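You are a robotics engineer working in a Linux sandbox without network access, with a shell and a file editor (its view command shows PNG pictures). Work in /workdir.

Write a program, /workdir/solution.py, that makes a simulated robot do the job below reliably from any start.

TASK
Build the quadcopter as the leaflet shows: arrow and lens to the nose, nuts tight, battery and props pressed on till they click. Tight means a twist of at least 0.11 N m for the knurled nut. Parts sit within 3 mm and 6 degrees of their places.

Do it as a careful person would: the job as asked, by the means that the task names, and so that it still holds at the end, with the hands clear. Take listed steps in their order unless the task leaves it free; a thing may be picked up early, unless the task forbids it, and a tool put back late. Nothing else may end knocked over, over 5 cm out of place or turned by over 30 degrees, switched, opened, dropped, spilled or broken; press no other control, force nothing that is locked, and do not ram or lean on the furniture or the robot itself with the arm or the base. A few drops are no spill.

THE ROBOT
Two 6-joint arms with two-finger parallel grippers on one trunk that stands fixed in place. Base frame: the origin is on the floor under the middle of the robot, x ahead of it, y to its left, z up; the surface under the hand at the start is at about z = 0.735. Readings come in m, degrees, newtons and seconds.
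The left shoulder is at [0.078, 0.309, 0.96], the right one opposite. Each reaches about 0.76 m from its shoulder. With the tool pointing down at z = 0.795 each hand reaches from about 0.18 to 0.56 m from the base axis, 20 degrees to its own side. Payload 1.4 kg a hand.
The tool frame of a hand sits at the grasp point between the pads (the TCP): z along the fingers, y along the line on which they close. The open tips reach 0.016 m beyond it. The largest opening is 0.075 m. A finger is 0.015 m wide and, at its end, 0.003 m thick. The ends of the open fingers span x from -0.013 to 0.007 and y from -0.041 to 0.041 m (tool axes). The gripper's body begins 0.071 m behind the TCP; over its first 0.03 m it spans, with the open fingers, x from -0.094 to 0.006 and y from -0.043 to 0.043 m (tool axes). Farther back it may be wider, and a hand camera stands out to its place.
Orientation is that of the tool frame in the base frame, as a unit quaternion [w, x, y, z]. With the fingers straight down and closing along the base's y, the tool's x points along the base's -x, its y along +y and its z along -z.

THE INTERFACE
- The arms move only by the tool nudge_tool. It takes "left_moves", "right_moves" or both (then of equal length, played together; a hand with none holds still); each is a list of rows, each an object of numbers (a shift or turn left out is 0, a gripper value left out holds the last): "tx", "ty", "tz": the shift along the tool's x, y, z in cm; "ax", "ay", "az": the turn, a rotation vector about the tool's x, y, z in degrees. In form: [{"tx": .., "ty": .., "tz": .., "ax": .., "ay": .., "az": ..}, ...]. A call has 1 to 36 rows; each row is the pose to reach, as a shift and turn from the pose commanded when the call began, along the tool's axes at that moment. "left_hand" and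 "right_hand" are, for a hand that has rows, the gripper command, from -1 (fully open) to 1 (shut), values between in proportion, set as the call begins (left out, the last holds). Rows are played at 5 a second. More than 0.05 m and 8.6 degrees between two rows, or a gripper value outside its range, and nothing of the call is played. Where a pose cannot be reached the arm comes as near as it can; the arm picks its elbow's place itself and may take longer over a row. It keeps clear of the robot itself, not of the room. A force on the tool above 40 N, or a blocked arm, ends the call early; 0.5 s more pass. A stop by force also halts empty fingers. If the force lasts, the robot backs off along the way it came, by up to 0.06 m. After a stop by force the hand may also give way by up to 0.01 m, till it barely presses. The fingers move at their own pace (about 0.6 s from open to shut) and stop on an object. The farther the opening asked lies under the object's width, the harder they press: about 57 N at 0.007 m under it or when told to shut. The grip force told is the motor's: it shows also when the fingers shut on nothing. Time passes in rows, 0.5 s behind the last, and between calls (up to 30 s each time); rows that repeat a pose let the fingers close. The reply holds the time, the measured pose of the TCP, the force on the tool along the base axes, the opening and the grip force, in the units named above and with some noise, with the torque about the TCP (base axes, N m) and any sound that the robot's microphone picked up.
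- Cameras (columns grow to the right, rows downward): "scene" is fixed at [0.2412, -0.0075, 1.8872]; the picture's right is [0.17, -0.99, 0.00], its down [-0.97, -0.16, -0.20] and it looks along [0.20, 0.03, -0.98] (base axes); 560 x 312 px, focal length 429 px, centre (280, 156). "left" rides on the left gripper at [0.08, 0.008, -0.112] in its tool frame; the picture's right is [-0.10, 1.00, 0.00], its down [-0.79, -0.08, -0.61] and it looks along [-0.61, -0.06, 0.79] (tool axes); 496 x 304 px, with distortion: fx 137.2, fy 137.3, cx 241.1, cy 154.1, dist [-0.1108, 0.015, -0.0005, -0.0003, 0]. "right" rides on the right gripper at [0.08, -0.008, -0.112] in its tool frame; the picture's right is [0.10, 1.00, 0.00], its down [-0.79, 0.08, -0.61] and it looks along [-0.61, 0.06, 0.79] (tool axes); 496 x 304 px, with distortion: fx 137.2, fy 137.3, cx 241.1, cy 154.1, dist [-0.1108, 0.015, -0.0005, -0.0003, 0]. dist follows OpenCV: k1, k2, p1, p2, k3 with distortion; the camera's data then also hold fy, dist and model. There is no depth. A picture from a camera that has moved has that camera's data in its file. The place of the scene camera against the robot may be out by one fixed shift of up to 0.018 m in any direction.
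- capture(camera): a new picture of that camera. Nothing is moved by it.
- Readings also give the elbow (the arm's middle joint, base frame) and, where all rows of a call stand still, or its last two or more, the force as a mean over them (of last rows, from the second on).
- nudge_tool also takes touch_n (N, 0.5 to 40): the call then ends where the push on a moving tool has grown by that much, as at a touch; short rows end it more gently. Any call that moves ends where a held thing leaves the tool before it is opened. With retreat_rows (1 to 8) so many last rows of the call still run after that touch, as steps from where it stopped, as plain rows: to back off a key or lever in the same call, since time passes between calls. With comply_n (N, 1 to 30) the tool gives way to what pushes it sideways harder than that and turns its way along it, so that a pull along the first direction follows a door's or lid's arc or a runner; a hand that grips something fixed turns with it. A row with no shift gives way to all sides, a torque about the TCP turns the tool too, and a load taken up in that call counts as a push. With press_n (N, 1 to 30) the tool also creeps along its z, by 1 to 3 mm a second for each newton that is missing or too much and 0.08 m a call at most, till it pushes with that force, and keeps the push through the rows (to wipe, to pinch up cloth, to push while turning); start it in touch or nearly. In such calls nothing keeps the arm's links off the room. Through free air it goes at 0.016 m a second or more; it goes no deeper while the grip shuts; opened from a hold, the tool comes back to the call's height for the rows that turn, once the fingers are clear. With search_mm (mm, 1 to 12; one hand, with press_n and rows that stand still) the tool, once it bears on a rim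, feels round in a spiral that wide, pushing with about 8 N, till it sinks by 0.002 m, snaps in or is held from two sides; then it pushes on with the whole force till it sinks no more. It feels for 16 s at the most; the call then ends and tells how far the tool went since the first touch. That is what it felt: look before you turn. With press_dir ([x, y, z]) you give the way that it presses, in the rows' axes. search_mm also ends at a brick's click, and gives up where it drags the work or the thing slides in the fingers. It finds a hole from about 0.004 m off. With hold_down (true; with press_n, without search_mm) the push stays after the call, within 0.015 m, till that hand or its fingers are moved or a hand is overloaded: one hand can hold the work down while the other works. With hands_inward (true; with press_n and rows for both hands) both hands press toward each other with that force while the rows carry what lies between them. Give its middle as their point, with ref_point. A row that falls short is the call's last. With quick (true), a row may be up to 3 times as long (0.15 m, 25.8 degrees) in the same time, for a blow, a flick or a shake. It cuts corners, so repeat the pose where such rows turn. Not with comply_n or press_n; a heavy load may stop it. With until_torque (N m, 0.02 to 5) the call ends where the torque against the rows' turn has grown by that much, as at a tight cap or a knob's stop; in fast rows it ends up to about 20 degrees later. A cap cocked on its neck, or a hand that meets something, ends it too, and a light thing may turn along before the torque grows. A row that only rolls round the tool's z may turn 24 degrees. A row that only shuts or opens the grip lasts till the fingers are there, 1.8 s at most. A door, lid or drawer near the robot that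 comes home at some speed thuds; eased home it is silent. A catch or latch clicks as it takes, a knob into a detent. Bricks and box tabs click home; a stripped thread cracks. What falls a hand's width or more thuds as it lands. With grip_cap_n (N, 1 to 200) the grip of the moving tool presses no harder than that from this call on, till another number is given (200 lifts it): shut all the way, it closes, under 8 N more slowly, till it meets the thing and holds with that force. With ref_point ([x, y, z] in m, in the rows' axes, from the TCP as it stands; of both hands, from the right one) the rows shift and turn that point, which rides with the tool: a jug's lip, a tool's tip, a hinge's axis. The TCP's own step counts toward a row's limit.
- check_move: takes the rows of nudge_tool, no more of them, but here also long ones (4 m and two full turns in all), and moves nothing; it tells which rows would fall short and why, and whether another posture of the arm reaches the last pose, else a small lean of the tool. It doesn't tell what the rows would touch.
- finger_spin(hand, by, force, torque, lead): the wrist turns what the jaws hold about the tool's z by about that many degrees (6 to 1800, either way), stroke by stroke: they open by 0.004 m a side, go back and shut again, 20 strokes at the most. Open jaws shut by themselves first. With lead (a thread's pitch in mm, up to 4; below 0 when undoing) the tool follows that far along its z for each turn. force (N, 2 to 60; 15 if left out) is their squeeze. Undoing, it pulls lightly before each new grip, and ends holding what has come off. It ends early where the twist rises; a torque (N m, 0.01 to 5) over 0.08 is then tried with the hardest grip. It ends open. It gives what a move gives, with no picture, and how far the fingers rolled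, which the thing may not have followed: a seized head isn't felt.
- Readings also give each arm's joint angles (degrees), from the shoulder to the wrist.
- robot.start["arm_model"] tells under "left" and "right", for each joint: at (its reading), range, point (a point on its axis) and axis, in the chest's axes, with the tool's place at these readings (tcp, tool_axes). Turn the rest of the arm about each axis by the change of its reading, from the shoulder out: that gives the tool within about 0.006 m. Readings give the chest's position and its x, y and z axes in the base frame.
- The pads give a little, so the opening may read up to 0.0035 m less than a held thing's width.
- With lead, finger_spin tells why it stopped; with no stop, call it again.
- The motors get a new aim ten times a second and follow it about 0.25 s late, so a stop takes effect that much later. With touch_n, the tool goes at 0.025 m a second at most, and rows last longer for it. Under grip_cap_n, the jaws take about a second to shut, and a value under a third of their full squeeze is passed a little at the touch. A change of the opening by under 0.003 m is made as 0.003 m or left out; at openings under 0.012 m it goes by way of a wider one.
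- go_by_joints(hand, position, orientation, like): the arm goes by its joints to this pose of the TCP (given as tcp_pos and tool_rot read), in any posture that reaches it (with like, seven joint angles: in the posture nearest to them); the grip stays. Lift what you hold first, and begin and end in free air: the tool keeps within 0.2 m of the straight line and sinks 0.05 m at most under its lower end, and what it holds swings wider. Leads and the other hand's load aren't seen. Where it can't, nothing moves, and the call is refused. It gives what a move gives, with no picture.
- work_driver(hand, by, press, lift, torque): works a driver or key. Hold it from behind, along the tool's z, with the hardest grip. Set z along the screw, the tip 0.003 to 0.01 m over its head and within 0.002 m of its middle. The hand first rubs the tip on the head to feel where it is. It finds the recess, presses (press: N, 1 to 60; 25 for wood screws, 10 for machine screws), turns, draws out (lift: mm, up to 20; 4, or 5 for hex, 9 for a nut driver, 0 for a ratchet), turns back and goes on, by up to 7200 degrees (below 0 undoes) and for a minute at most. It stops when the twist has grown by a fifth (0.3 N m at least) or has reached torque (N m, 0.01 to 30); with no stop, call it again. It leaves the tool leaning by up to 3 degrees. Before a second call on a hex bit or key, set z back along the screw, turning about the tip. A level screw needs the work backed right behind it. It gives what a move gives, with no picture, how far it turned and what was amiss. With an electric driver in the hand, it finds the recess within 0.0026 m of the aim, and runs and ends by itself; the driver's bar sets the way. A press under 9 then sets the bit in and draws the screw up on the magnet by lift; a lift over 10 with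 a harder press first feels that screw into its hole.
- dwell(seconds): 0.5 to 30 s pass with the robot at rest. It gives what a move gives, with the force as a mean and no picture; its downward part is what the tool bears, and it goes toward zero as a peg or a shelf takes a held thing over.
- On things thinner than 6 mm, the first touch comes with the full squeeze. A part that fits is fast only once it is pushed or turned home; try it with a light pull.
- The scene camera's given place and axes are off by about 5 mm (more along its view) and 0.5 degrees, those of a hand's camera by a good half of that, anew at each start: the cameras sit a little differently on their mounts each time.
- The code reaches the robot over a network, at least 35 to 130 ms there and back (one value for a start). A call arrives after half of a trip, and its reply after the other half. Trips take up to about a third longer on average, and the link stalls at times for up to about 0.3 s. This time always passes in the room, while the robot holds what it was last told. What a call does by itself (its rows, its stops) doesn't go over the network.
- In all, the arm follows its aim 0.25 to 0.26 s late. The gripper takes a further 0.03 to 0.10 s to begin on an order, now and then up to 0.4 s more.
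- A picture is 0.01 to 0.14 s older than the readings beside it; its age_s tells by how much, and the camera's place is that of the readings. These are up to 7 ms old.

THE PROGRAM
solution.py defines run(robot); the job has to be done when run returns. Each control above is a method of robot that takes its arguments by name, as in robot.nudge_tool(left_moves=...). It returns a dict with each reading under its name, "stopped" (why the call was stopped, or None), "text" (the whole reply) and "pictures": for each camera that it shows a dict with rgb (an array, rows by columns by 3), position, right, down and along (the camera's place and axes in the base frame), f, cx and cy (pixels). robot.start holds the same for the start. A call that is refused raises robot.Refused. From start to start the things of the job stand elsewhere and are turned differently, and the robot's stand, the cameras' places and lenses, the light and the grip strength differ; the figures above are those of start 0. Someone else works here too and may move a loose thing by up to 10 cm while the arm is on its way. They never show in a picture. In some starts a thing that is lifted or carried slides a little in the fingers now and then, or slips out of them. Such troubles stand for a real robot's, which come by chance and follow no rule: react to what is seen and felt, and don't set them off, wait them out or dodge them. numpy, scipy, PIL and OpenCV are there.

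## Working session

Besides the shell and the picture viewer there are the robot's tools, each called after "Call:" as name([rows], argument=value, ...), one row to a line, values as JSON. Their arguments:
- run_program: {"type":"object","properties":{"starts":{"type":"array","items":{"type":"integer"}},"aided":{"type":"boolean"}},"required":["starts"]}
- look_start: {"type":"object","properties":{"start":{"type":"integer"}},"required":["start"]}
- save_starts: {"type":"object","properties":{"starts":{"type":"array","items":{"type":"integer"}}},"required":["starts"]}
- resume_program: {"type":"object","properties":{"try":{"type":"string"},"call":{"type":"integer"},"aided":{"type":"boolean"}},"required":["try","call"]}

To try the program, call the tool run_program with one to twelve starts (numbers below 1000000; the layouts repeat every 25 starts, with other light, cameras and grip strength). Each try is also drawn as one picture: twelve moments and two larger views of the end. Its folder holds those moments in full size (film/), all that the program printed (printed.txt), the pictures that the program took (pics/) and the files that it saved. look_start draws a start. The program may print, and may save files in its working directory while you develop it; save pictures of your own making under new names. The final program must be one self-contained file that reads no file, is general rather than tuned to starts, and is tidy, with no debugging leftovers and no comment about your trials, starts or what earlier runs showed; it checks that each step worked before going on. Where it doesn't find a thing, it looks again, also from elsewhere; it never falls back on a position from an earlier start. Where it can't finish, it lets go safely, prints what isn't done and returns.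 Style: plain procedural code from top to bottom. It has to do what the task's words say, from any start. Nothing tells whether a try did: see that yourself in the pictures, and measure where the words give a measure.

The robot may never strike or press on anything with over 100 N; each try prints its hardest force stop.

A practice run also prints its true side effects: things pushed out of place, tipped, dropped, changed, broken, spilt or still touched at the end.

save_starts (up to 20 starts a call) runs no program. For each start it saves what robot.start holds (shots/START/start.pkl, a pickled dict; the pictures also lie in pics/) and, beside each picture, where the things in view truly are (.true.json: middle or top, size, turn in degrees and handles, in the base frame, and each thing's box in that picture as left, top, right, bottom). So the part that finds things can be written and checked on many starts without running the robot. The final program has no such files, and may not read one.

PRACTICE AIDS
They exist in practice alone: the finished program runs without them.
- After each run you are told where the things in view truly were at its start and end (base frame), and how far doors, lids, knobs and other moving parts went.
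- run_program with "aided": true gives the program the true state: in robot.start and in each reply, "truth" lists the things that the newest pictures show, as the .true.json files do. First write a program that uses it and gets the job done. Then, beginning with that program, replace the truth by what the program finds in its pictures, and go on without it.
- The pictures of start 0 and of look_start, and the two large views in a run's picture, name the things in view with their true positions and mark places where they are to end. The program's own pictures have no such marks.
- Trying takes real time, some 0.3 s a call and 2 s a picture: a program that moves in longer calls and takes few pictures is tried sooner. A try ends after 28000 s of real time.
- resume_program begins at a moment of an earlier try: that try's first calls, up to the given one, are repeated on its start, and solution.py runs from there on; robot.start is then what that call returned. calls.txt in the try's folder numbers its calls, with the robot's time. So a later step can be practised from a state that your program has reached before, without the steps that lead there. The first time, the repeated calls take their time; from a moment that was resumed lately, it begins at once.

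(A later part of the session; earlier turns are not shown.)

Call:
run_program(starts=[108,109,110,111,112,113,114,115,116,117,120,121])

```text
start 108: the program ran to its end; ended at 924 s after 358 calls; force stops 2, the hardest at 40 N; side effects: none; picture: runs/024_start108/film.png
truly, at the start (base frame, m): motor arm middle [0.487, 0.41, 0.746], turned 4.0 degrees; motor arm middle [0.601, 0.254, 0.762], turned 117.0 degrees; motor arm middle [0.414, 0.287, 0.762], turned -176.0 degrees; motor arm middle [0.712, 0.344, 0.762], turned -90.0 degrees; arm clamp plate middle [0.435, 0.13, 0.757], turned -90.0 degrees; motor driver board middle [0.393, -0.021, 0.751], turned 27.0 degrees; autopilot board middle [0.636, 0.06, 0.751], turned -57.0 degrees; nose camera middle [0.595, 0.362, 0.758], turned 14.0 degrees; top deck middle [0.642, -0.28, 0.766], turned -90.0 degrees; knurled nut middle [0.394, -0.209, 0.753], turned 83.0 degrees; knurled nut middle [0.413, -0.33, 0.753], turned 66.0 degrees; clip-in battery middle [0.637, -0.478, 0.761], turned -144.0 degrees; orange push-on prop middle [0.562, -0.186, 0.754], turned -156.0 degrees; green push-on prop middle [0.52, -0.518, 0.754], turned 1.0 degrees; orange push-on prop middle [0.54, -0.332, 0.754], turned 117.0 degrees; green push-on prop middle [0.446, -0.425, 0.757], turned -90.0 degrees
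truly, at the end (base frame, m): motor arm middle [0.632, -0.012, 0.765], turned 45.0 degrees; motor arm middle [0.519, -0.013, 0.765], turned 135.0 degrees; motor arm middle [0.501, 0.263, 0.762], turned -84.0 degrees; motor arm middle [0.519, -0.126, 0.765], turned -135.0 degrees; arm clamp plate middle [0.435, 0.13, 0.757], turned -90.0 degrees; motor driver board middle [0.393, -0.021, 0.751], turned 27.0 degrees; autopilot board middle [0.425, -0.068, 0.751], turned -45.0 degrees; nose camera middle [0.595, 0.362, 0.758], turned 14.0 degrees; top deck middle [0.642, -0.28, 0.766], turned -90.0 degrees; knurled nut middle [0.394, -0.209, 0.753], turned 83.0 degrees; knurled nut middle [0.413, -0.33, 0.753], turned 66.0 degrees; clip-in battery middle [0.637, -0.478, 0.761], turned -144.0 degrees; orange push-on prop middle [0.562, -0.186, 0.754], turned -156.0 degrees; green push-on prop middle [0.52, -0.518, 0.754], turned 1.0 degrees; orange push-on prop middle [0.54, -0.332, 0.754], turned 117.0 degrees; green push-on prop middle [0.446, -0.425, 0.757], turned -90.0 degrees

start 109: the program ran to its end; ended at 347 s after 124 calls; force stops 0; side effects: qd base tipped; qd base is still touched; picture: runs/024_start109/film.png
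truly, at the start (base frame, m): motor arm middle [0.409, 0.364, 0.762], turned 97.0 degrees; motor arm middle [0.512, 0.391, 0.762], turned 62.0 degrees; motor arm middle [0.555, 0.073, 0.762], turned -27.0 degrees; motor arm middle [0.636, 0.427, 0.762], turned -111.0 degrees; arm clamp plate middle [0.435, 0.18, 0.757], turned -90.0 degrees; motor driver board middle [0.57, -0.117, 0.751], turned -104.0 degrees; autopilot board middle [0.615, 0.18, 0.757], turned -90.0 degrees; nose camera middle [0.64, 0.253, 0.758], turned 21.0 degrees; top deck middle [0.619, -0.247, 0.766], turned 169.0 degrees; knurled nut middle [0.398, -0.061, 0.753], turned 169.0 degrees; knurled nut middle [0.345, -0.044, 0.743], turned -102.0 degrees; knurled nut middle [0.368, 0.015, 0.753], turned -91.0 degrees; knurled nut middle [0.388, -0.135, 0.753], turned -168.0 degrees; clip-in battery middle [0.597, -0.398, 0.761], turned 165.0 degrees; orange push-on prop middle [0.4, -0.375, 0.757], turned -90.0 degrees; green push-on prop middle [0.486, -0.253, 0.754], turned 153.0 degrees
truly, at the end (base frame, m): motor arm middle [0.409, 0.364, 0.762], turned 97.0 degrees; motor arm middle [0.502, 0.392, 0.762], turned 87.0 degrees; motor arm middle [0.362, 0.377, 0.941], turned 15.0 degrees; motor arm middle [0.74, 0.328, 0.762], turned -102.0 degrees; arm clamp plate middle [0.435, 0.18, 0.757], turned -90.0 degrees; motor driver board middle [0.57, -0.118, 0.751], turned -102.0 degrees; autopilot board middle [0.615, 0.18, 0.757], turned -90.0 degrees; nose camera middle [0.688, 0.224, 0.758], turned -36.0 degrees; top deck middle [0.619, -0.247, 0.766], turned 169.0 degrees; knurled nut middle [0.398, -0.061, 0.753], turned 169.0 degrees; knurled nut middle [0.345, -0.044, 0.743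], turned -102.0 degrees; knurled nut middle [0.368, 0.015, 0.753], turned -91.0 degrees; knurled nut middle [0.388, -0.135, 0.753], turned -168.0 degrees; clip-in battery middle [0.597, -0.398, 0.761], turned 165.0 degrees; orange push-on prop middle [0.4, -0.375, 0.757], turned -90.0 degrees; green push-on prop middle [0.486, -0.253, 0.754], turned 153.0 degrees

start 110: the program ran to its end; ended at 1918 s after 738 calls; force stops 0; side effects: qd prop1 on the floor; qd camera on the floor; picture: runs/024_start110/film.png
truly, at the start (base frame, m): motor arm middle [0.354, -0.05, 0.762], turned -91.0 degrees; motor arm middle [0.367, 0.205, 0.762], turned 90.0 degrees; motor arm middle [0.44, 0.205, 0.762], turned -99.0 degrees; motor arm middle [0.491, 0.205, 0.762], turned 90.0 degrees; arm clamp plate middle [0.335, 0.08, 0.757], turned -90.0 degrees; motor driver board middle [0.31, 0.261, 0.751], turned 103.0 degrees; autopilot board middle [0.544, 0.038, 0.751], turned -57.0 degrees; nose camera middle [0.536, 0.27, 0.758], turned -129.0 degrees; top deck middle [0.499, -0.245, 0.766], turned 121.0 degrees; knurled nut middle [0.309, -0.061, 0.753], turned 10.0 degrees; knurled nut middle [0.359, -0.229, 0.753], turned -34.0 degrees; knurled nut middle [0.455, -0.056, 0.753], turned 165.0 degrees; knurled nut middle [0.264, -0.229, 0.753], turned 23.0 degrees; clip-in battery middle [0.528, -0.425, 0.761], turned 99.0 degrees; orange push-on prop middle [0.26, -0.544, 0.754], turned -106.0 degrees; green push-on prop middle [0.491, -0.564, 0.754], turned 71.0 degrees
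truly, at the end (base frame, m): motor arm middle [0.286, -0.047, 0.765], turned 131.0 degrees; motor arm middle [0.389, -0.171, 0.765], turned -50.0 degrees; motor arm middle [0.276, -0.16, 0.765], turned -139.0 degrees; motor arm middle [0.399, -0.056, 0.765], turned 41.0 degrees; arm clamp plate middle [0.338, -0.109, 0.756], turned 83.0 degrees; top deck middle [0.339, -0.096, 0.777], turned 174.0 degrees; knurled nut middle [0.363, -0.14, 0.793], turned -170.0 degrees; knurled nut middle [0.369, -0.083, 0.793], turned -154.0 degrees; knurled nut middle [0.312, -0.077, 0.793], turned 24.0 degrees; knurled nut middle [0.305, -0.134, 0.793], turned -167.0 degrees; clip-in battery middle [0.338, -0.109, 0.801], turned -6.0 degrees; orange push-on prop middle [0.26, -0.544, 0.754], turned -106.0 degrees; green push-on prop middle [0.301, -0.205, 0.008], turned -59.0 degrees; orange push-on prop middle [0.376, -0.51, 0.754], turned 79.0 degrees; green push-on prop middle [0.4, -0.355, 0.754], turned -8.0 degrees; quadcopter bottom plate middle [0.337, -0.112, 0.772], turned 174.0 degrees

start 111: the program ran to its end; ended at 3704 s after 1614 calls; force stops 0; side effects: none; picture: runs/024_start111/film.png
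truly, at the start (base frame, m): motor arm middle [0.305, 0.305, 0.762], turned 90.0 degrees; motor arm middle [0.367, 0.305, 0.762], turned 90.0 degrees; motor arm middle [0.457, 0.282, 0.762], turned -130.0 degrees; motor arm middle [0.548, 0.393, 0.762], turned -20.0 degrees; arm clamp plate middle [0.335, 0.18, 0.757], turned -90.0 degrees; motor driver board middle [0.349, 0.059, 0.751], turned 28.0 degrees; autopilot board middle [0.515, 0.18, 0.757], turned -90.0 degrees; nose camera middle [0.538, 0.24, 0.758], turned -6.0 degrees; top deck middle [0.542, -0.23, 0.766], turned -90.0 degrees; knurled nut middle [0.354, -0.15, 0.753], turned 104.0 degrees; knurled nut middle [0.267, 0.03, 0.753], turned -158.0 degrees; knurled nut middle [0.266, -0.105, 0.753], turned -19.0 degrees; clip-in battery middle [0.505, -0.353, 0.761], turned 31.0 degrees; orange push-on prop middle [0.3, -0.375, 0.757], turned -90.0 degrees; green push-on prop middle [0.393, -0.253, 0.754], turned -22.0 degrees; orange push-on prop middle [0.348, -0.4, 0.754], turned 88.0 degrees
truly, at the end (base frame, m): motor arm middle [0.532, 0.037, 0.765], turned 45.0 degrees; motor arm middle [0.417, 0.035, 0.765], turned 137.0 degrees; motor arm middle [0.417, -0.076, 0.765], turned -135.0 degrees; motor arm middle [0.53, -0.077, 0.765], turned -47.0 degrees; arm clamp plate middle [0.475, -0.02, 0.756], turned 0.0 degrees; motor driver board middle [0.475, -0.02, 0.762], turned 180.0 degrees; autopilot board middle [0.475, -0.019, 0.77], turned -90.0 degrees; nose camera middle [0.411, -0.019, 0.762], turned -90.0 degrees; top deck middle [0.462, -0.019, 0.777], turned -90.0 degrees; knurled nut middle [0.446, -0.049, 0.793], turned 152.0 degrees; knurled nut middle [0.504, -0.049, 0.793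], turned 90.0 degrees; knurled nut middle [0.446, 0.009, 0.793], turned 36.0 degrees; clip-in battery middle [0.475, -0.019, 0.801], turned 90.0 degrees; orange push-on prop middle [0.567, -0.117, 0.784], turned 133.0 degrees; green push-on prop middle [0.57, 0.075, 0.784], turned 165.0 degrees; orange push-on prop middle [0.378, 0.072, 0.784], turned 136.0 degrees

start 112: the program ran to its end; ended at 2443 s after 995 calls; force stops 0; side effects: none; picture: runs/024_start112/film.png
truly, at the start (base frame, m): motor arm middle [0.365, 0.358, 0.762], turned -90.0 degrees; motor arm middle [0.417, 0.255, 0.762], turned 90.0 degrees; motor arm middle [0.479, 0.255, 0.762], turned 90.0 degrees; motor arm middle [0.541, 0.255, 0.762], turned 90.0 degrees; arm clamp plate middle [0.385, 0.13, 0.757], turned -90.0 degrees; motor driver board middle [0.39, 0.046, 0.751], turned -18.0 degrees; autopilot board middle [0.614, 0.335, 0.751], turned -175.0 degrees; nose camera middle [0.598, 0.275, 0.758], turned 121.0 degrees; top deck middle [0.534, -0.262, 0.766], turned -70.0 degrees; knurled nut middle [0.328, -0.318, 0.753], turned -157.0 degrees; knurled nut middle [0.338, -0.166, 0.753], turned 161.0 degrees; knurled nut middle [0.331, -0.065, 0.753], turned -86.0 degrees; clip-in battery middle [0.567, -0.377, 0.761], turned 136.0 degrees; orange push-on prop middle [0.327, -0.462, 0.754], turned -124.0 degrees; green push-on prop middle [0.442, -0.425, 0.757], turned -90.0 degrees; orange push-on prop middle [0.483, -0.152, 0.754], turned -15.0 degrees
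truly, at the end (base frame, m): motor arm middle [0.583, -0.015, 0.765], turned 44.0 degrees; motor arm middle [0.469, -0.013, 0.765], turned 135.0 degrees; motor arm middle [0.469, -0.127, 0.765], turned -134.0 degrees; motor arm middle [0.582, -0.127, 0.765], turned -44.0 degrees; arm clamp plate middle [0.525, -0.07, 0.756], turned 178.0 degrees; nose camera middle [0.461, -0.068, 0.762], turned -92.0 degrees; top deck middle [0.512, -0.07, 0.777], turned -92.0 degrees; knurled nut middle [0.497, -0.041, 0.793], turned 99.0 degrees; clip-in battery middle [0.525, -0.07, 0.801], turned 88.0 degrees; orange push-on prop middle [0.621, -0.164, 0.784], turned 2.0 degrees; green push-on prop middle [0.622, 0.022, 0.784], turned 14.0 degrees; orange push-on prop middle [0.431, 0.025, 0.784], turned 135.0 degrees; green push-on prop middle [0.432, -0.166, 0.784], turned 46.0 degrees; grey project board middle [0.505, -0.07, 0.745], turned -90.0 degrees; quadcopter bottom plate middle [0.529, -0.07, 0.773], turned -91.0 degrees

start 113: the program ran to its end; ended at 2853 s after 1228 calls; force stops 0; side effects: none; picture: runs/024_start113/film.png
truly, at the start (base frame, m): motor arm middle [0.355, 0.255, 0.762], turned 90.0 degrees; motor arm middle [0.398, 0.255, 0.762], turned 91.0 degrees; motor arm middle [0.478, 0.296, 0.762], turned 102.0 degrees; motor arm middle [0.556, 0.399, 0.762], turned -102.0 degrees; arm clamp plate middle [0.385, 0.13, 0.757], turned -90.0 degrees; motor driver board middle [0.45, -0.151, 0.753], turned 137.0 degrees; autopilot board middle [0.559, 0.01, 0.751], turned -102.0 degrees; top deck middle [0.592, -0.28, 0.766], turned -90.0 degrees; knurled nut middle [0.354, -0.039, 0.753], turned -125.0 degrees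; knurled nut middle [0.361, -0.117, 0.753], turned 166.0 degrees; knurled nut middle [0.474, -0.207, 0.753], turned 152.0 degrees; knurled nut middle [0.509, -0.323, 0.753], turned 151.0 degrees; clip-in battery middle [0.568, -0.372, 0.761], turned 104.0 degrees; orange push-on prop middle [0.317, -0.29, 0.754], turned 75.0 degrees; green push-on prop middle [0.438, -0.463, 0.754], turned 96.0 degrees; orange push-on prop middle [0.534, -0.512, 0.754], turned 109.0 degrees
truly, at the end (base frame, m): motor arm middle [0.583, -0.125, 0.765], turned -42.0 degrees; motor arm middle [0.47, -0.011, 0.765], turned 132.0 degrees; motor arm middle [0.469, -0.127, 0.765], turned -134.0 degrees; motor arm middle [0.583, -0.015, 0.765], turned 43.0 degrees; arm clamp plate middle [0.526, -0.07, 0.756], turned 179.0 degrees; nose camera middle [0.462, -0.069, 0.762], turned -91.0 degrees; top deck middle [0.513, -0.07, 0.777], turned -91.0 degrees; knurled nut middle [0.497, -0.041, 0.793], turned 54.0 degrees; clip-in battery middle [0.526, -0.07, 0.801], turned 90.0 degrees; orange push-on prop middle [0.623, -0.162, 0.784], turned -27.0 degrees; green push-on prop middle [0.432, -0.166, 0.784], turned 47.0 degrees; orange push-on prop middle [0.434, 0.028, 0.784], turned 132.0 degrees; green push-on prop middle [0.623, 0.022, 0.784], turned 13.0 degrees; grey project board middle [0.505, -0.07, 0.745], turned -90.0 degrees; quadcopter bottom plate middle [0.529, -0.07, 0.773], turned -91.0 degrees

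start 114: the program ran to its end; ended at 5078 s after 2092 calls; force stops 0; side effects: none; picture: runs/024_start114/film.png
truly, at the start (base frame, m): motor arm middle [0.365, 0.33, 0.762], turned 82.0 degrees; motor arm middle [0.467, 0.305, 0.762], turned 90.0 degrees; motor arm middle [0.595, 0.279, 0.762], turned -164.0 degrees; motor arm middle [0.648, 0.398, 0.762], turned -161.0 degrees; arm clamp plate middle [0.435, 0.18, 0.757], turned -90.0 degrees; motor driver board middle [0.428, -0.023, 0.751], turned -178.0 degrees; autopilot board middle [0.59, 0.205, 0.753], turned -132.0 degrees; nose camera middle [0.601, 0.091, 0.758], turned 168.0 degrees; top deck middle [0.593, -0.23, 0.766], turned -2.0 degrees; knurled nut middle [0.38, -0.465, 0.753], turned 126.0 degrees; clip-in battery middle [0.648, -0.451, 0.761], turned 94.0 degrees; orange push-on prop middle [0.505, -0.467, 0.754], turned 172.0 degrees; green push-on prop middle [0.532, -0.147, 0.754], turned -92.0 degrees; orange push-on prop middle [0.538, -0.375, 0.757], turned -90.0 degrees; green push-on prop middle [0.423, -0.382, 0.754], turned 39.0 degrees; carbon arm middle [0.299, 0.684, 0.952], turned 3.0 degrees
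truly, at the end (base frame, m): motor arm middle [0.629, -0.078, 0.765], turned -47.0 degrees; motor arm middle [0.516, -0.075, 0.765], turned -136.0 degrees; motor arm middle [0.633, 0.034, 0.765], turned 42.0 degrees; motor arm middle [0.521, 0.04, 0.765], turned 132.0 degrees; arm clamp plate middle [0.575, -0.02, 0.756], turned -92.0 degrees; nose camera middle [0.511, -0.017, 0.762], turned -92.0 degrees; top deck middle [0.562, -0.02, 0.777], turned -93.0 degrees; knurled nut middle [0.547, 0.01, 0.793], turned -28.0 degrees; clip-in battery middle [0.575, -0.02, 0.801], turned 87.0 degrees; orange push-on prop middle [0.484, 0.079, 0.784], turned -47.0 degrees; green push-on prop middle [0.674, 0.07, 0.784], turned 162.0 degrees; orange push-on prop middle [0.665, -0.118, 0.784], turned -2.0 degrees; green push-on prop middle [0.478, -0.113, 0.784], turned 44.0 degrees; carbon arm middle [0.299, 0.684, 0.952], turned 3.0 degrees; racing drone middle [0.508, 0.781, 0.963], turned -2.0 degrees

start 115: the program ran to its end; ended at 2865 s after 1141 calls; force stops 0; side effects: none; picture: runs/024_start115/film.png
truly, at the start (base frame, m): motor arm middle [0.309, 0.389, 0.762], turned -85.0 degrees; motor arm middle [0.427, 0.32, 0.762], turned -85.0 degrees; motor arm middle [0.413, 0.474, 0.746], turned -175.0 degrees; motor arm middle [0.664, 0.381, 0.762], turned 172.0 degrees; arm clamp plate middle [0.385, 0.18, 0.757], turned -90.0 degrees; motor driver board middle [0.373, 0.05, 0.751], turned -66.0 degrees; autopilot board middle [0.545, 0.151, 0.754], turned 7.0 degrees; nose camera middle [0.59, 0.07, 0.758], turned -62.0 degrees; top deck middle [0.546, -0.234, 0.766], turned -170.0 degrees; knurled nut middle [0.344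, -0.044, 0.753], turned -129.0 degrees; knurled nut middle [0.527, -0.108, 0.753], turned -38.0 degrees; clip-in battery middle [0.565, -0.455, 0.761], turned 133.0 degrees; orange push-on prop middle [0.325, -0.363, 0.754], turned 95.0 degrees; green push-on prop middle [0.411, -0.349, 0.754], turned -80.0 degrees; orange push-on prop middle [0.488, -0.375, 0.757], turned -90.0 degrees; green push-on prop middle [0.382, -0.461, 0.754], turned 1.0 degrees
truly, at the end (base frame, m): motor arm middle [0.581, 0.036, 0.765], turned 46.0 degrees; motor arm middle [0.583, -0.075, 0.765], turned -42.0 degrees; motor arm middle [0.469, -0.078, 0.765], turned -133.0 degrees; motor arm middle [0.466, 0.034, 0.765], turned 138.0 degrees; arm clamp plate middle [0.525, -0.021, 0.756], turned 180.0 degrees; nose camera middle [0.462, -0.021, 0.762], turned -90.0 degrees; top deck middle [0.512, -0.02, 0.777], turned -90.0 degrees; knurled nut middle [0.496, 0.008, 0.793], turned -87.0 degrees; clip-in battery middle [0.525, -0.02, 0.801], turned 91.0 degrees; orange push-on prop middle [0.426, 0.071, 0.784], turned 138.0 degrees; green push-on prop middle [0.432, -0.118, 0.784], turned 47.0 degrees; orange push-on prop middle [0.623, -0.111, 0.784], turned 18.0 degrees; green push-on prop middle [0.619, 0.075, 0.784], turned 166.0 degrees; carbon arm middle [0.249, 0.684, 0.952], turned 3.0 degrees; racing drone middle [0.458, 0.781, 0.963], turned -2.0 degrees

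start 116: the program ran to its end; ended at 2073 s after 856 calls; force stops 0; side effects: none; picture: runs/024_start116/film.png
truly, at the start (base frame, m): motor arm middle [0.305, 0.355, 0.762], turned 90.0 degrees; motor arm middle [0.367, 0.355, 0.762], turned 90.0 degrees; motor arm middle [0.429, 0.355, 0.762], turned 90.0 degrees; motor arm middle [0.491, 0.355, 0.762], turned 90.0 degrees; arm clamp plate middle [0.335, 0.23, 0.757], turned -90.0 degrees; motor driver board middle [0.27, 0.48, 0.748], turned 171.0 degrees; autopilot board middle [0.515, 0.23, 0.757], turned -90.0 degrees; nose camera middle [0.62, 0.413, 0.758], turned -35.0 degrees; top deck middle [0.519, -0.19, 0.766], turned 23.0 degrees; knurled nut middle [0.365, -0.129, 0.753], turned 48.0 degrees; knurled nut middle [0.408, -0.201, 0.753], turned -126.0 degrees; clip-in battery middle [0.535, -0.34, 0.761], turned 15.0 degrees; orange push-on prop middle [0.299, -0.286, 0.754], turned 30.0 degrees; green push-on prop middle [0.392, -0.325, 0.757], turned -90.0 degrees; orange push-on prop middle [0.462, -0.442, 0.745], turned -178.0 degrees; green push-on prop middle [0.32, -0.035, 0.754], turned -32.0 degrees
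truly, at the end (base frame, m): motor arm middle [0.529, -0.029, 0.765], turned -47.0 degrees; motor arm middle [0.534, 0.084, 0.765], turned 41.0 degrees; motor arm middle [0.419, 0.088, 0.765], turned 134.0 degrees; motor arm middle [0.417, -0.026, 0.765], turned -135.0 degrees; arm clamp plate middle [0.475, 0.031, 0.756], turned -2.0 degrees; autopilot board middle [0.475, 0.031, 0.77], turned -92.0 degrees; nose camera middle [0.411, 0.033, 0.762], turned -92.0 degrees; top deck middle [0.461, 0.031, 0.777], turned -92.0 degrees; knurled nut middle [0.503, 0.0, 0.793], turned 177.0 degrees; knurled nut middle [0.447, 0.06, 0.793], turned -63.0 degrees; knurled nut middle [0.445, 0.002, 0.793], turned -81.0 degrees; clip-in battery middle [0.474, 0.03, 0.801], turned 88.0 degrees; orange push-on prop middle [0.382, 0.127, 0.784], turned 134.0 degrees; green push-on prop middle [0.575, 0.119, 0.784], turned 176.0 degrees; orange push-on prop middle [0.566, -0.068, 0.784], turned -168.0 degrees; green push-on prop middle [0.379, -0.064, 0.784], turned -133.0 degrees

start 117: the program ran to its end; ended at 1142 s after 505 calls; force stops 0; side effects: none; picture: runs/024_start117/film.png
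truly, at the start (base frame, m): motor arm middle [0.405, 0.305, 0.762], turned 90.0 degrees; motor arm middle [0.462, 0.36, 0.762], turned 94.0 degrees; motor arm middle [0.567, 0.281, 0.762], turned -170.0 degrees; motor arm middle [0.673, 0.435, 0.762], turned -130.0 degrees; arm clamp plate middle [0.435, 0.18, 0.757], turned -90.0 degrees; motor driver board middle [0.581, 0.093, 0.751], turned 127.0 degrees; autopilot board middle [0.64, 0.17, 0.755], turned -16.0 degrees; nose camera middle [0.611, 0.334, 0.758], turned -107.0 degrees; top deck middle [0.626, -0.213, 0.766], turned -177.0 degrees; clip-in battery middle [0.624, -0.439, 0.761], turned -114.0 degrees; orange push-on prop middle [0.376, -0.462, 0.754], turned -67.0 degrees; green push-on prop middle [0.486, -0.354, 0.754], turned -74.0 degrees; orange push-on prop middle [0.538, -0.375, 0.757], turned -90.0 degrees; green push-on prop middle [0.402, -0.295, 0.754], turned -103.0 degrees; carbon arm middle [0.299, 0.684, 0.952], turned 3.0 degrees; drone prop middle [0.163, 0.718, 0.953], turned 8.0 degrees
truly, at the end (base frame, m): motor arm middle [0.632, -0.077, 0.765], turned -45.0 degrees; motor arm middle [0.518, -0.076, 0.765], turned -136.0 degrees; motor arm middle [0.632, 0.037, 0.765], turned 45.0 degrees; motor arm middle [0.519, 0.037, 0.765], turned 135.0 degrees; arm clamp plate middle [0.575, -0.02, 0.756], turned -90.0 degrees; motor driver board middle [0.575, -0.02, 0.762], turned -180.0 degrees; autopilot board middle [0.576, -0.021, 0.77], turned -90.0 degrees; nose camera middle [0.511, -0.02, 0.761], turned -91.0 degrees; top deck middle [0.729, -0.171, 0.766], turned -158.0 degrees; knurled nut middle [0.383, -0.118, 0.753], turned 56.0 degrees; knurled nut middle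 [0.345, -0.181, 0.743], turned -91.0 degrees; knurled nut middle [0.574, -0.123, 0.753], turned -53.0 degrees; knurled nut middle [0.424, -0.021, 0.753], turned -40.0 degrees; clip-in battery middle [0.624, -0.439, 0.761], turned -114.0 degrees; orange push-on prop middle [0.376, -0.462, 0.754], turned -67.0 degrees; green push-on prop middle [0.486, -0.354, 0.754], turned -74.0 degrees

start 120: the program ran to its end; ended at 487 s after 190 calls; force stops 0; side effects: none; picture: runs/024_start120/film.png
truly, at the start (base frame, m): motor arm middle [0.455, 0.305, 0.762], turned 90.0 degrees; motor arm middle [0.517, 0.305, 0.762], turned 90.0 degrees; motor arm middle [0.579, 0.305, 0.762], turned 90.0 degrees; motor arm middle [0.641, 0.305, 0.762], turned 90.0 degrees; arm clamp plate middle [0.485, 0.18, 0.757], turned -90.0 degrees; motor driver board middle [0.434, 0.019, 0.751], turned 95.0 degrees; autopilot board middle [0.642, 0.122, 0.751], turned 99.0 degrees; nose camera middle [0.692, 0.283, 0.758], turned 119.0 degrees; top deck middle [0.644, -0.441, 0.766], turned -118.0 degrees; knurled nut middle [0.475, -0.05, 0.753], turned 7.0 degrees; knurled nut middle [0.415, -0.328, 0.753], turned 137.0 degrees; clip-in battery middle [0.654, -0.112, 0.761], turned -27.0 degrees; orange push-on prop middle [0.45, -0.375, 0.757], turned -90.0 degrees; green push-on prop middle [0.511, -0.168, 0.754], turned 16.0 degrees; orange push-on prop middle [0.539, -0.226, 0.754], turned -179.0 degrees; green push-on prop middle [0.496, -0.375, 0.757], turned -90.0 degrees
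truly, at the end (base frame, m): motor arm middle [0.68, -0.077, 0.765], turned -46.0 degrees; motor arm middle [0.568, -0.077, 0.765], turned -135.0 degrees; motor arm middle [0.579, 0.305, 0.762], turned 90.0 degrees; motor arm middle [0.568, 0.036, 0.765], turned 135.0 degrees; arm clamp plate middle [0.485, 0.18, 0.757], turned -90.0 degrees; motor driver board middle [0.434, 0.019, 0.751], turned 95.0 degrees; autopilot board middle [0.642, 0.122, 0.751], turned 99.0 degrees; nose camera middle [0.692, 0.283, 0.758], turned 119.0 degrees; top deck middle [0.644, -0.441, 0.766], turned -118.0 degrees; knurled nut middle [0.512, -0.035, 0.753], turned 180.0 degrees; knurled nut middle [0.475, -0.05, 0.753], turned 7.0 degrees; knurled nut middle [0.415, -0.328, 0.753], turned 137.0 degrees; knurled nut middle [0.427, -0.068, 0.753], turned -153.0 degrees; clip-in battery middle [0.612, -0.278, 0.761], turned -78.0 degrees; orange push-on prop middle [0.45, -0.375, 0.757], turned -90.0 degrees; green push-on prop middle [0.511, -0.168, 0.754], turned 16.0 degrees

start 121: the program ran to its end; ended at 4191 s after 1677 calls; force stops 0; side effects: none; picture: runs/024_start121/film.png
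truly, at the start (base frame, m): motor arm middle [0.43, 0.278, 0.762], turned 78.0 degrees; motor arm middle [0.517, 0.255, 0.762], turned 90.0 degrees; motor arm middle [0.579, 0.255, 0.762], turned 90.0 degrees; motor arm middle [0.752, 0.325, 0.762], turned -28.0 degrees; arm clamp plate middle [0.485, 0.13, 0.757], turned -90.0 degrees; motor driver board middle [0.43, -0.019, 0.751], turned 167.0 degrees; autopilot board middle [0.688, 0.155, 0.754], turned -2.0 degrees; nose camera middle [0.693, 0.239, 0.758], turned -69.0 degrees; top deck middle [0.65, -0.179, 0.766], turned -101.0 degrees; knurled nut middle [0.527, -0.255, 0.753], turned -98.0 degrees; knurled nut middle [0.458, -0.095, 0.753], turned 77.0 degrees; knurled nut middle [0.55, 0.048, 0.753], turned 19.0 degrees; knurled nut middle [0.501, -0.187, 0.753], turned -24.0 degrees; clip-in battery middle [0.689, -0.378, 0.761], turned 137.0 degrees; orange push-on prop middle [0.45, -0.425, 0.757], turned -90.0 degrees; green push-on prop middle [0.542, -0.425, 0.757], turned -90.0 degrees
truly, at the end (base frame, m): motor arm middle [0.679, -0.007, 0.765], turned 49.0 degrees; motor arm middle [0.566, -0.013, 0.765], turned 139.0 degrees; motor arm middle [0.686, -0.119, 0.765], turned -40.0 degrees; motor arm middle [0.574, -0.127, 0.765], turned -130.0 degrees; arm clamp plate middle [0.626, -0.067, 0.756], turned -88.0 degrees; motor driver board middle [0.626, -0.067, 0.762], turned 92.0 degrees; autopilot board middle [0.626, -0.067, 0.77], turned -88.0 degrees; nose camera middle [0.563, -0.069, 0.762], turned -88.0 degrees; top deck middle [0.613, -0.068, 0.777], turned -88.0 degrees; knurled nut middle [0.654, -0.037, 0.793], turned -157.0 degrees; knurled nut middle [0.598, -0.097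, 0.793], turned 5.0 degrees; knurled nut middle [0.596, -0.039, 0.793], turned -43.0 degrees; clip-in battery middle [0.626, -0.068, 0.801], turned 92.0 degrees; orange push-on prop middle [0.727, -0.154, 0.784], turned 21.0 degrees; green push-on prop middle [0.714, 0.034, 0.784], turned -175.0 degrees; orange push-on prop middle [0.526, 0.022, 0.784], turned -8.0 degrees
```

```bash
cd /workdir && ls && ls runs | tail -20 && cp -r src src_024 && wc -l src/* && cat mk.sh && cat odd.py && cat brief.py
```

```text
D21.pkl
MS.pkl
__pycache__
ba.py
ba28.pkl
ba28.py
baf.py
base.py
brief.py
calib.py
ck
dev.py
dim.json
dim_new.json
dims.py
dry.py
ed.py
ex1.py
ex2.py
ex3.py
exp
found0.pkl
found1.pkl
found10.pkl
found11.pkl
found12.pkl
found2.pkl
found21.pkl
found3.pkl
found4.pkl
found5.pkl
found6.pkl
found7.pkl
found8.pkl
found9.pkl
gridloc.py
ideal.py
kin.py
leads.pkl
look.py
mk.sh
mon.sh
nutviews.pkl
o0.txt
o1.txt
odd.py
ov.py
pics
plot.py
poses28.pkl
runs
shots
solution.py
src
src_021
start0
survey28.pkl
t.py
t2.py
t3.py
td.py
tp.py
tr.py
trace.pkl
ts.py
up.py
v
021_start104
021_start105
021_start106
021_start107
022_start6
023_start12
023_start13
023_start6
024_start108
024_start109
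024_start110
024_start111
024_start112
024_start113
024_start114
024_start115
024_start116
024_start117
024_start120
024_start121
    75 src/a_math.py
    95 src/b_solid.py
   102 src/c_parts.py
   110 src/d_cam.py
    73 src/e_arm.py
   181 src/f_belief.py
   183 src/g_see.py
   130 src/h_room.py
   186 src/i_move.py
   177 src/j_find.py
   162 src/k_spot.py
   262 src/l_plan.py
   276 src/m_skill.py
   162 src/n_fix.py
   141 src/o_job.py
  2315 total
#!/bin/sh
cd /workdir; cat src/*.py $1 exp/harness.py > solution.py; python3 -m py_compile solution.py
import sys,re
def odd(run,upto='nut 1'):
    out=[];dips=0;cur=''
    for l in open(f'/workdir/runs/{run}/out.txt'):
        l=re.sub(r'(?<![\d])0\.(\d\d)',r'.\1',l.rstrip());n=l[1:l.find(']')];w=l.split()[1:]
        if not w: continue
        if 'dipped' in l: dips+=1;continue
        if w[0] in('seen','tuned') or 'has slid' in l:
            if 'has slid' in l: cur+=' slid@'+n
            continue
        if dips: cur+=' D%d'%dips;dips=0
        if w[0]=='MARK':
            out.append(cur);cur='%s@%s:'%(' '.join(w[1:-2]),n)
            if upto and 'MARK '+upto in l: break
        elif w[0]=='PLAN':
            m=re.search(r'PLAN (.*) (left|right) (False|\(.*\)) (\d+) \S+ (\S+) (\S+) (\S+)',l)
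            cur+=' |%s%s%s w%.0f t%.0f/%.0f'%('' if cur.startswith(m[1]+'@') else m[1]+' ',m[2][0],'~'+m[4] if m[3]=='False' else '',float(m[5]),float(m[6]),float(m[7]))
        elif w[0]=='there?':
            if float(w[2])<.55 or float(w[3])<.3: cur+=' ?%s(%s %s %s)'%(n,w[2],w[3],' '.join(w[4:]).replace('(','').replace(')',''))
        elif w[0]=='lifted':
            if float(w[2])<.5: cur+=' L'+w[2]
        elif w[0]=='seated?':
            if float(w[2])<.5 or max(abs(float(x.strip('()'))) for x in w[3:6])>1.8: cur+=' S%s(%s)'%(n,' '.join(w[2:]))
        elif 'not between' in l: cur+=' LOST@'+n
        elif w[0]=='NOPLAN': cur+=' NOPLAN@'+n
        elif w[0]=='TEXT' and 'torque' not in l: cur+=' T@%s[%s]'%(n,re.sub(r'stopped in row \d+ \(\w+ hand\): ','',l[l.find('TEXT')+5:])[:28])
        elif w[0]=='pressed': cur+=' P'+w[1]
        elif w[0]=='round': cur+=' R(%s z%s)'%(' '.join(w[2:4]),w[6])
        elif 'not where' in l: cur+=' OFF@'+n
        elif w[0] in('Not','The','Traceback'): cur+=' '+' '.join(w)[:120]
    out.append(cur);return [o for o in out if o]
if __name__=='__main__':
    for r in sys.argv[2:]:
        print('==',r)
        for o in odd(r,sys.argv[1]):
            if o.count('|')>1 or re.search(r'[?]|L[.O]|slid|S\d|T@|OFF|D([5-9]|\d\d)|NOPLAN|Not|The|Trace',o): print('  ',o[:420])
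import sys,re
def brief(run,a,b,drop='seen|tuned|cut short|stroke'):
    on=False;dips=[]
    for l in open(f'/workdir/runs/{run}/out.txt'):
        l=l.rstrip()
        n=int(l[1:l.index(']')]) if l.startswith('[') else -1
        if a.isdigit(): on=on or n>=int(a)
        elif 'MARK '+a in l: on=True
        if (b.isdigit() and n>int(b)) or (not b.isdigit() and 'MARK '+b in l): break
        if not on or re.search(drop,l): continue
        m=re.search(r'dipped \((\S+) (\S+) (\S+) (\S+) (\S+)',l)
        if m: dips.append('%.0f,%.0f,%.0f'%tuple(map(float,m.groups()[:3])));continue
        if dips: print('    dips',' '.join(dips));dips=[]
        print(re.sub(r'(?<![\d])0\.(\d\d)',r'.\1',l)[:150])
if __name__=='__main__': brief(*sys.argv[1:])
```

```bash
cd /workdir; ls runs/024_start109; nproc; free -g
```

```text
## 03:10 first full batches from start 100 on (peak RSS ~400 MB a process)
calls.txt
ck122.pkl
ck40.pkl
film
film.png
log.pkl
out.txt
pics
printed.txt
solution.py
2
               total        used        free      shared  buff/cache   available
Mem:               3           0           3           0           0           3
Swap:              0           0           0
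```

```bash
cd /workdir && python3 odd.py "" 024_start108 024_start109 024_start110 024_start117 024_start120; for s in 108 109 110 111 112 113 114 115 116 117 120 121; do echo $s; tail -n 2 runs/024_start$s/out.txt | cut -c1-200; done
```

```text
== 024_start108
   arm 1@39: |autopilot l~2 w41 t40/40 |l~2 w28 t45/45 |l w16 t35/35 slid@81 D1 T@92[the force on the tool passed] T@99[the force on the tool passed] P6 S104(.28 (12.4 -.58 88 -2.9 -3.1 2.1)) |l w16 t34/30 ?106(.19 -.13 .41 91 160 122) |r w16 t37/35 ?113(.17 .29 .72 92 165 134) |l~2 w28 t30/52 |r w16 t15/15 ?131(.09 .08 .31 .50 15.9 .49) |r w16 t15/15 D2
   arm 3@190: |l~3 w28 t4/5 |l~3 w28 t3/4 |r~2 w28 t43/37 ?223(.65 .29 .29 .46 .28 .43) |r w16 t45/45 D9
   arm 4@277: |l~2 w16 t0/0 |l w16 t50/50 ?295(.62 .09 .37 5.1 180 174) |l w16 t50/50 ?301(.58 .06 .34 4.9 180 170) |l w16 t50/50 ?307(.66 .07 .37 5.6 183 173) |l w16 t50/50 ?313(.65 .08 .40 5.6 183 179) |l w16 t50/50 ?319(.60 .06 .38 5.3 183 179) |l w16 t50/50 ?325(.62 .07 .36 5.6 183 174) |l w16 t50/50 ?331(.63 .07 .40 5.7 183 173) |l w16 t50/50 ?337(.60 .07 .39 5.6 183 174) |l w16 t50/50 ?343(.63 .08 .38 5.7 183 173)
   end@356: Not done: arm 4, clamp, driver, camera, autopilot, deck, nut 1, nut 2, nut 3, nut 4, battery, green prop 1, green prop 2
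== 024_start109
   arm 1@40: |l w16 t50/50 D3 S77(.03 (-.09 .31 -.79 .21 -.08 .09)) |l w16 t50/50 ?79(.21 .06 .19 90 150 144) NOPLAN@117 NOPLAN@121
   end@122: Not done: arm 1, arm 2, arm 3, arm 4, clamp, driver, camera, autopilot, deck, nut 1, nut 2, nut 3, nut 4, battery, green
== 024_start110
   arm 1@40: |deck r~2 w44 t5/5 |nut 3 r~2 w16 t15/15 |nut 4 r~2 w16 t0/0 |r w16 t5/5 D1
   driver@218: |l w44 t40/40 D2 S246(.46 (.68 -.53 -.55 .02 -.11 .19))
   camera@247: |l w20 t35/35 D6
   autopilot@283: |r w41 t35/35 slid@293 |r w41 t36/23 D3
   nut 1@337: |r w16 t15/15 T@347[the held thing left the tool] |r~2 w16 t12/15 LOST@349 |r w16 t20/20 D1 R(220 10.0 z2.9))
   battery@598: |r w32 t15/15 D1 P16 T@620[heard: snap] P24
   green prop 1@625: |r~3 w20 t2/9 |l~2 w14 t30/46 ?642(.00 -.19 ) |l~2 w14 t30/46 T@659[heard: thud, thud, thud, thu] T@661[heard: thud, thud, thud, thu] ?663(.00 -.26 )
   end@736: Not done: green prop 1, green prop 2, orange prop 1, orange prop 2.
== 024_start117
   arm 1@39: |nut 2 r~2 w16 t15/15 |l w16 t45/45 D1
   arm 2@82: |l~2 w16 t0/0 |r w16 t25/25 D1
   arm 3@123: |l~2 w16 t20/20 |r w16 t45/45 D1
   arm 4@164: |l~2 w16 t0/0 |l w16 t45/45 D3
   clamp@215: |r w13 t35/35 T@225[the held thing left the tool] LOST@226 |r w13 t35/35 D1
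   driver@258: |l w44 t40/40 L.35 |l w44 t40/40 D2
   camera@284: |l w20 t40/40 ?286(.21 .32 .58 1.4 5.2 1.3) |l w20 t35/35 D2
   autopilot@309: |l~2 w41 t34/45 L.39 |l~2 w41 t34/45 |r w41 t45/45 D1
   deck@347: |r~2 w19 t25/25 LOST@355 |r~2 w19 t25/25 LOST@368 |r~2 w19 t45/45 LOST@381 |r~2 w19 t45/45 LOST@393 |r~2 w19 t25/25 LOST@407 |r~2 w19 t45/45 LOST@420 |r~2 w19 t45/45 LOST@434 |r~2 w19 t45/45 LOST@447 |r~2 w19 t45/45 LOST@461 |r~2 w19 t45/45 LOST@475 |r~2 w19 t45/45 LOST@489 |r~2 w19 t45/45 LOST@503
   end@503: Not done: deck, nut 1, nut 2, nut 3, nut 4, battery, green prop 1, green prop 2, orange prop 1, orange prop 2.
== 024_start120
   arm 1@40: |battery r~2 w32 t50/50 |l w28 t40/40 D3
   arm 2@97: |l~2 w16 t10/10 |r w16 t45/45 D1
   arm 3@138: |l~2 w16 t0/0 |r w28 t55/55 D2
   arm 4@182: NOPLAN@182 NOPLAN@187
   end@188: Not done: arm 4, clamp, driver, camera, autopilot, deck, nut 1, nut 2, nut 3, nut 4, battery, green prop 1, green prop 2
108
[358] Not done: arm 4, clamp, driver, camera, autopilot, deck, nut 1, nut 2, nut 3, nut 4, battery, green prop 1, green prop 2, orange prop 1, orange prop 2.
[358] real 1252 s cpu 135 s
109
[124] Not done: arm 1, arm 2, arm 3, arm 4, clamp, driver, camera, autopilot, deck, nut 1, nut 2, nut 3, nut 4, battery, green prop 1, green prop 2, orange prop 1, orange prop 2.
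[124] real 748 s cpu 98 s
110
[738] Not done: green prop 1, green prop 2, orange prop 1, orange prop 2.
[738] real 4172 s cpu 255 s
111
[1614] The quadcopter is built.
[1614] real 9115 s cpu 321 s
112
[995] The quadcopter is built.
[995] real 5988 s cpu 180 s
113
[1228] The quadcopter is built.
[1228] real 7126 s cpu 200 s
114
[2092] Not done: nut 3.
[2092] real 16828 s cpu 202 s
115
[1141] The quadcopter is built.
[1141] real 7214 s cpu 221 s
116
[856] The quadcopter is built.
[856] real 5067 s cpu 179 s
117
[505] Not done: deck, nut 1, nut 2, nut 3, nut 4, battery, green prop 1, green prop 2, orange prop 1, orange prop 2.
[505] real 1713 s cpu 132 s
120
[190] Not done: arm 4, clamp, driver, camera, autopilot, deck, nut 1, nut 2, nut 3, nut 4, battery, green prop 1, green prop 2, orange prop 1, orange prop 2.
[190] real 817 s cpu 88 s
121
[1677] The quadcopter is built.
[1677] real 13677 s cpu 190 s
```

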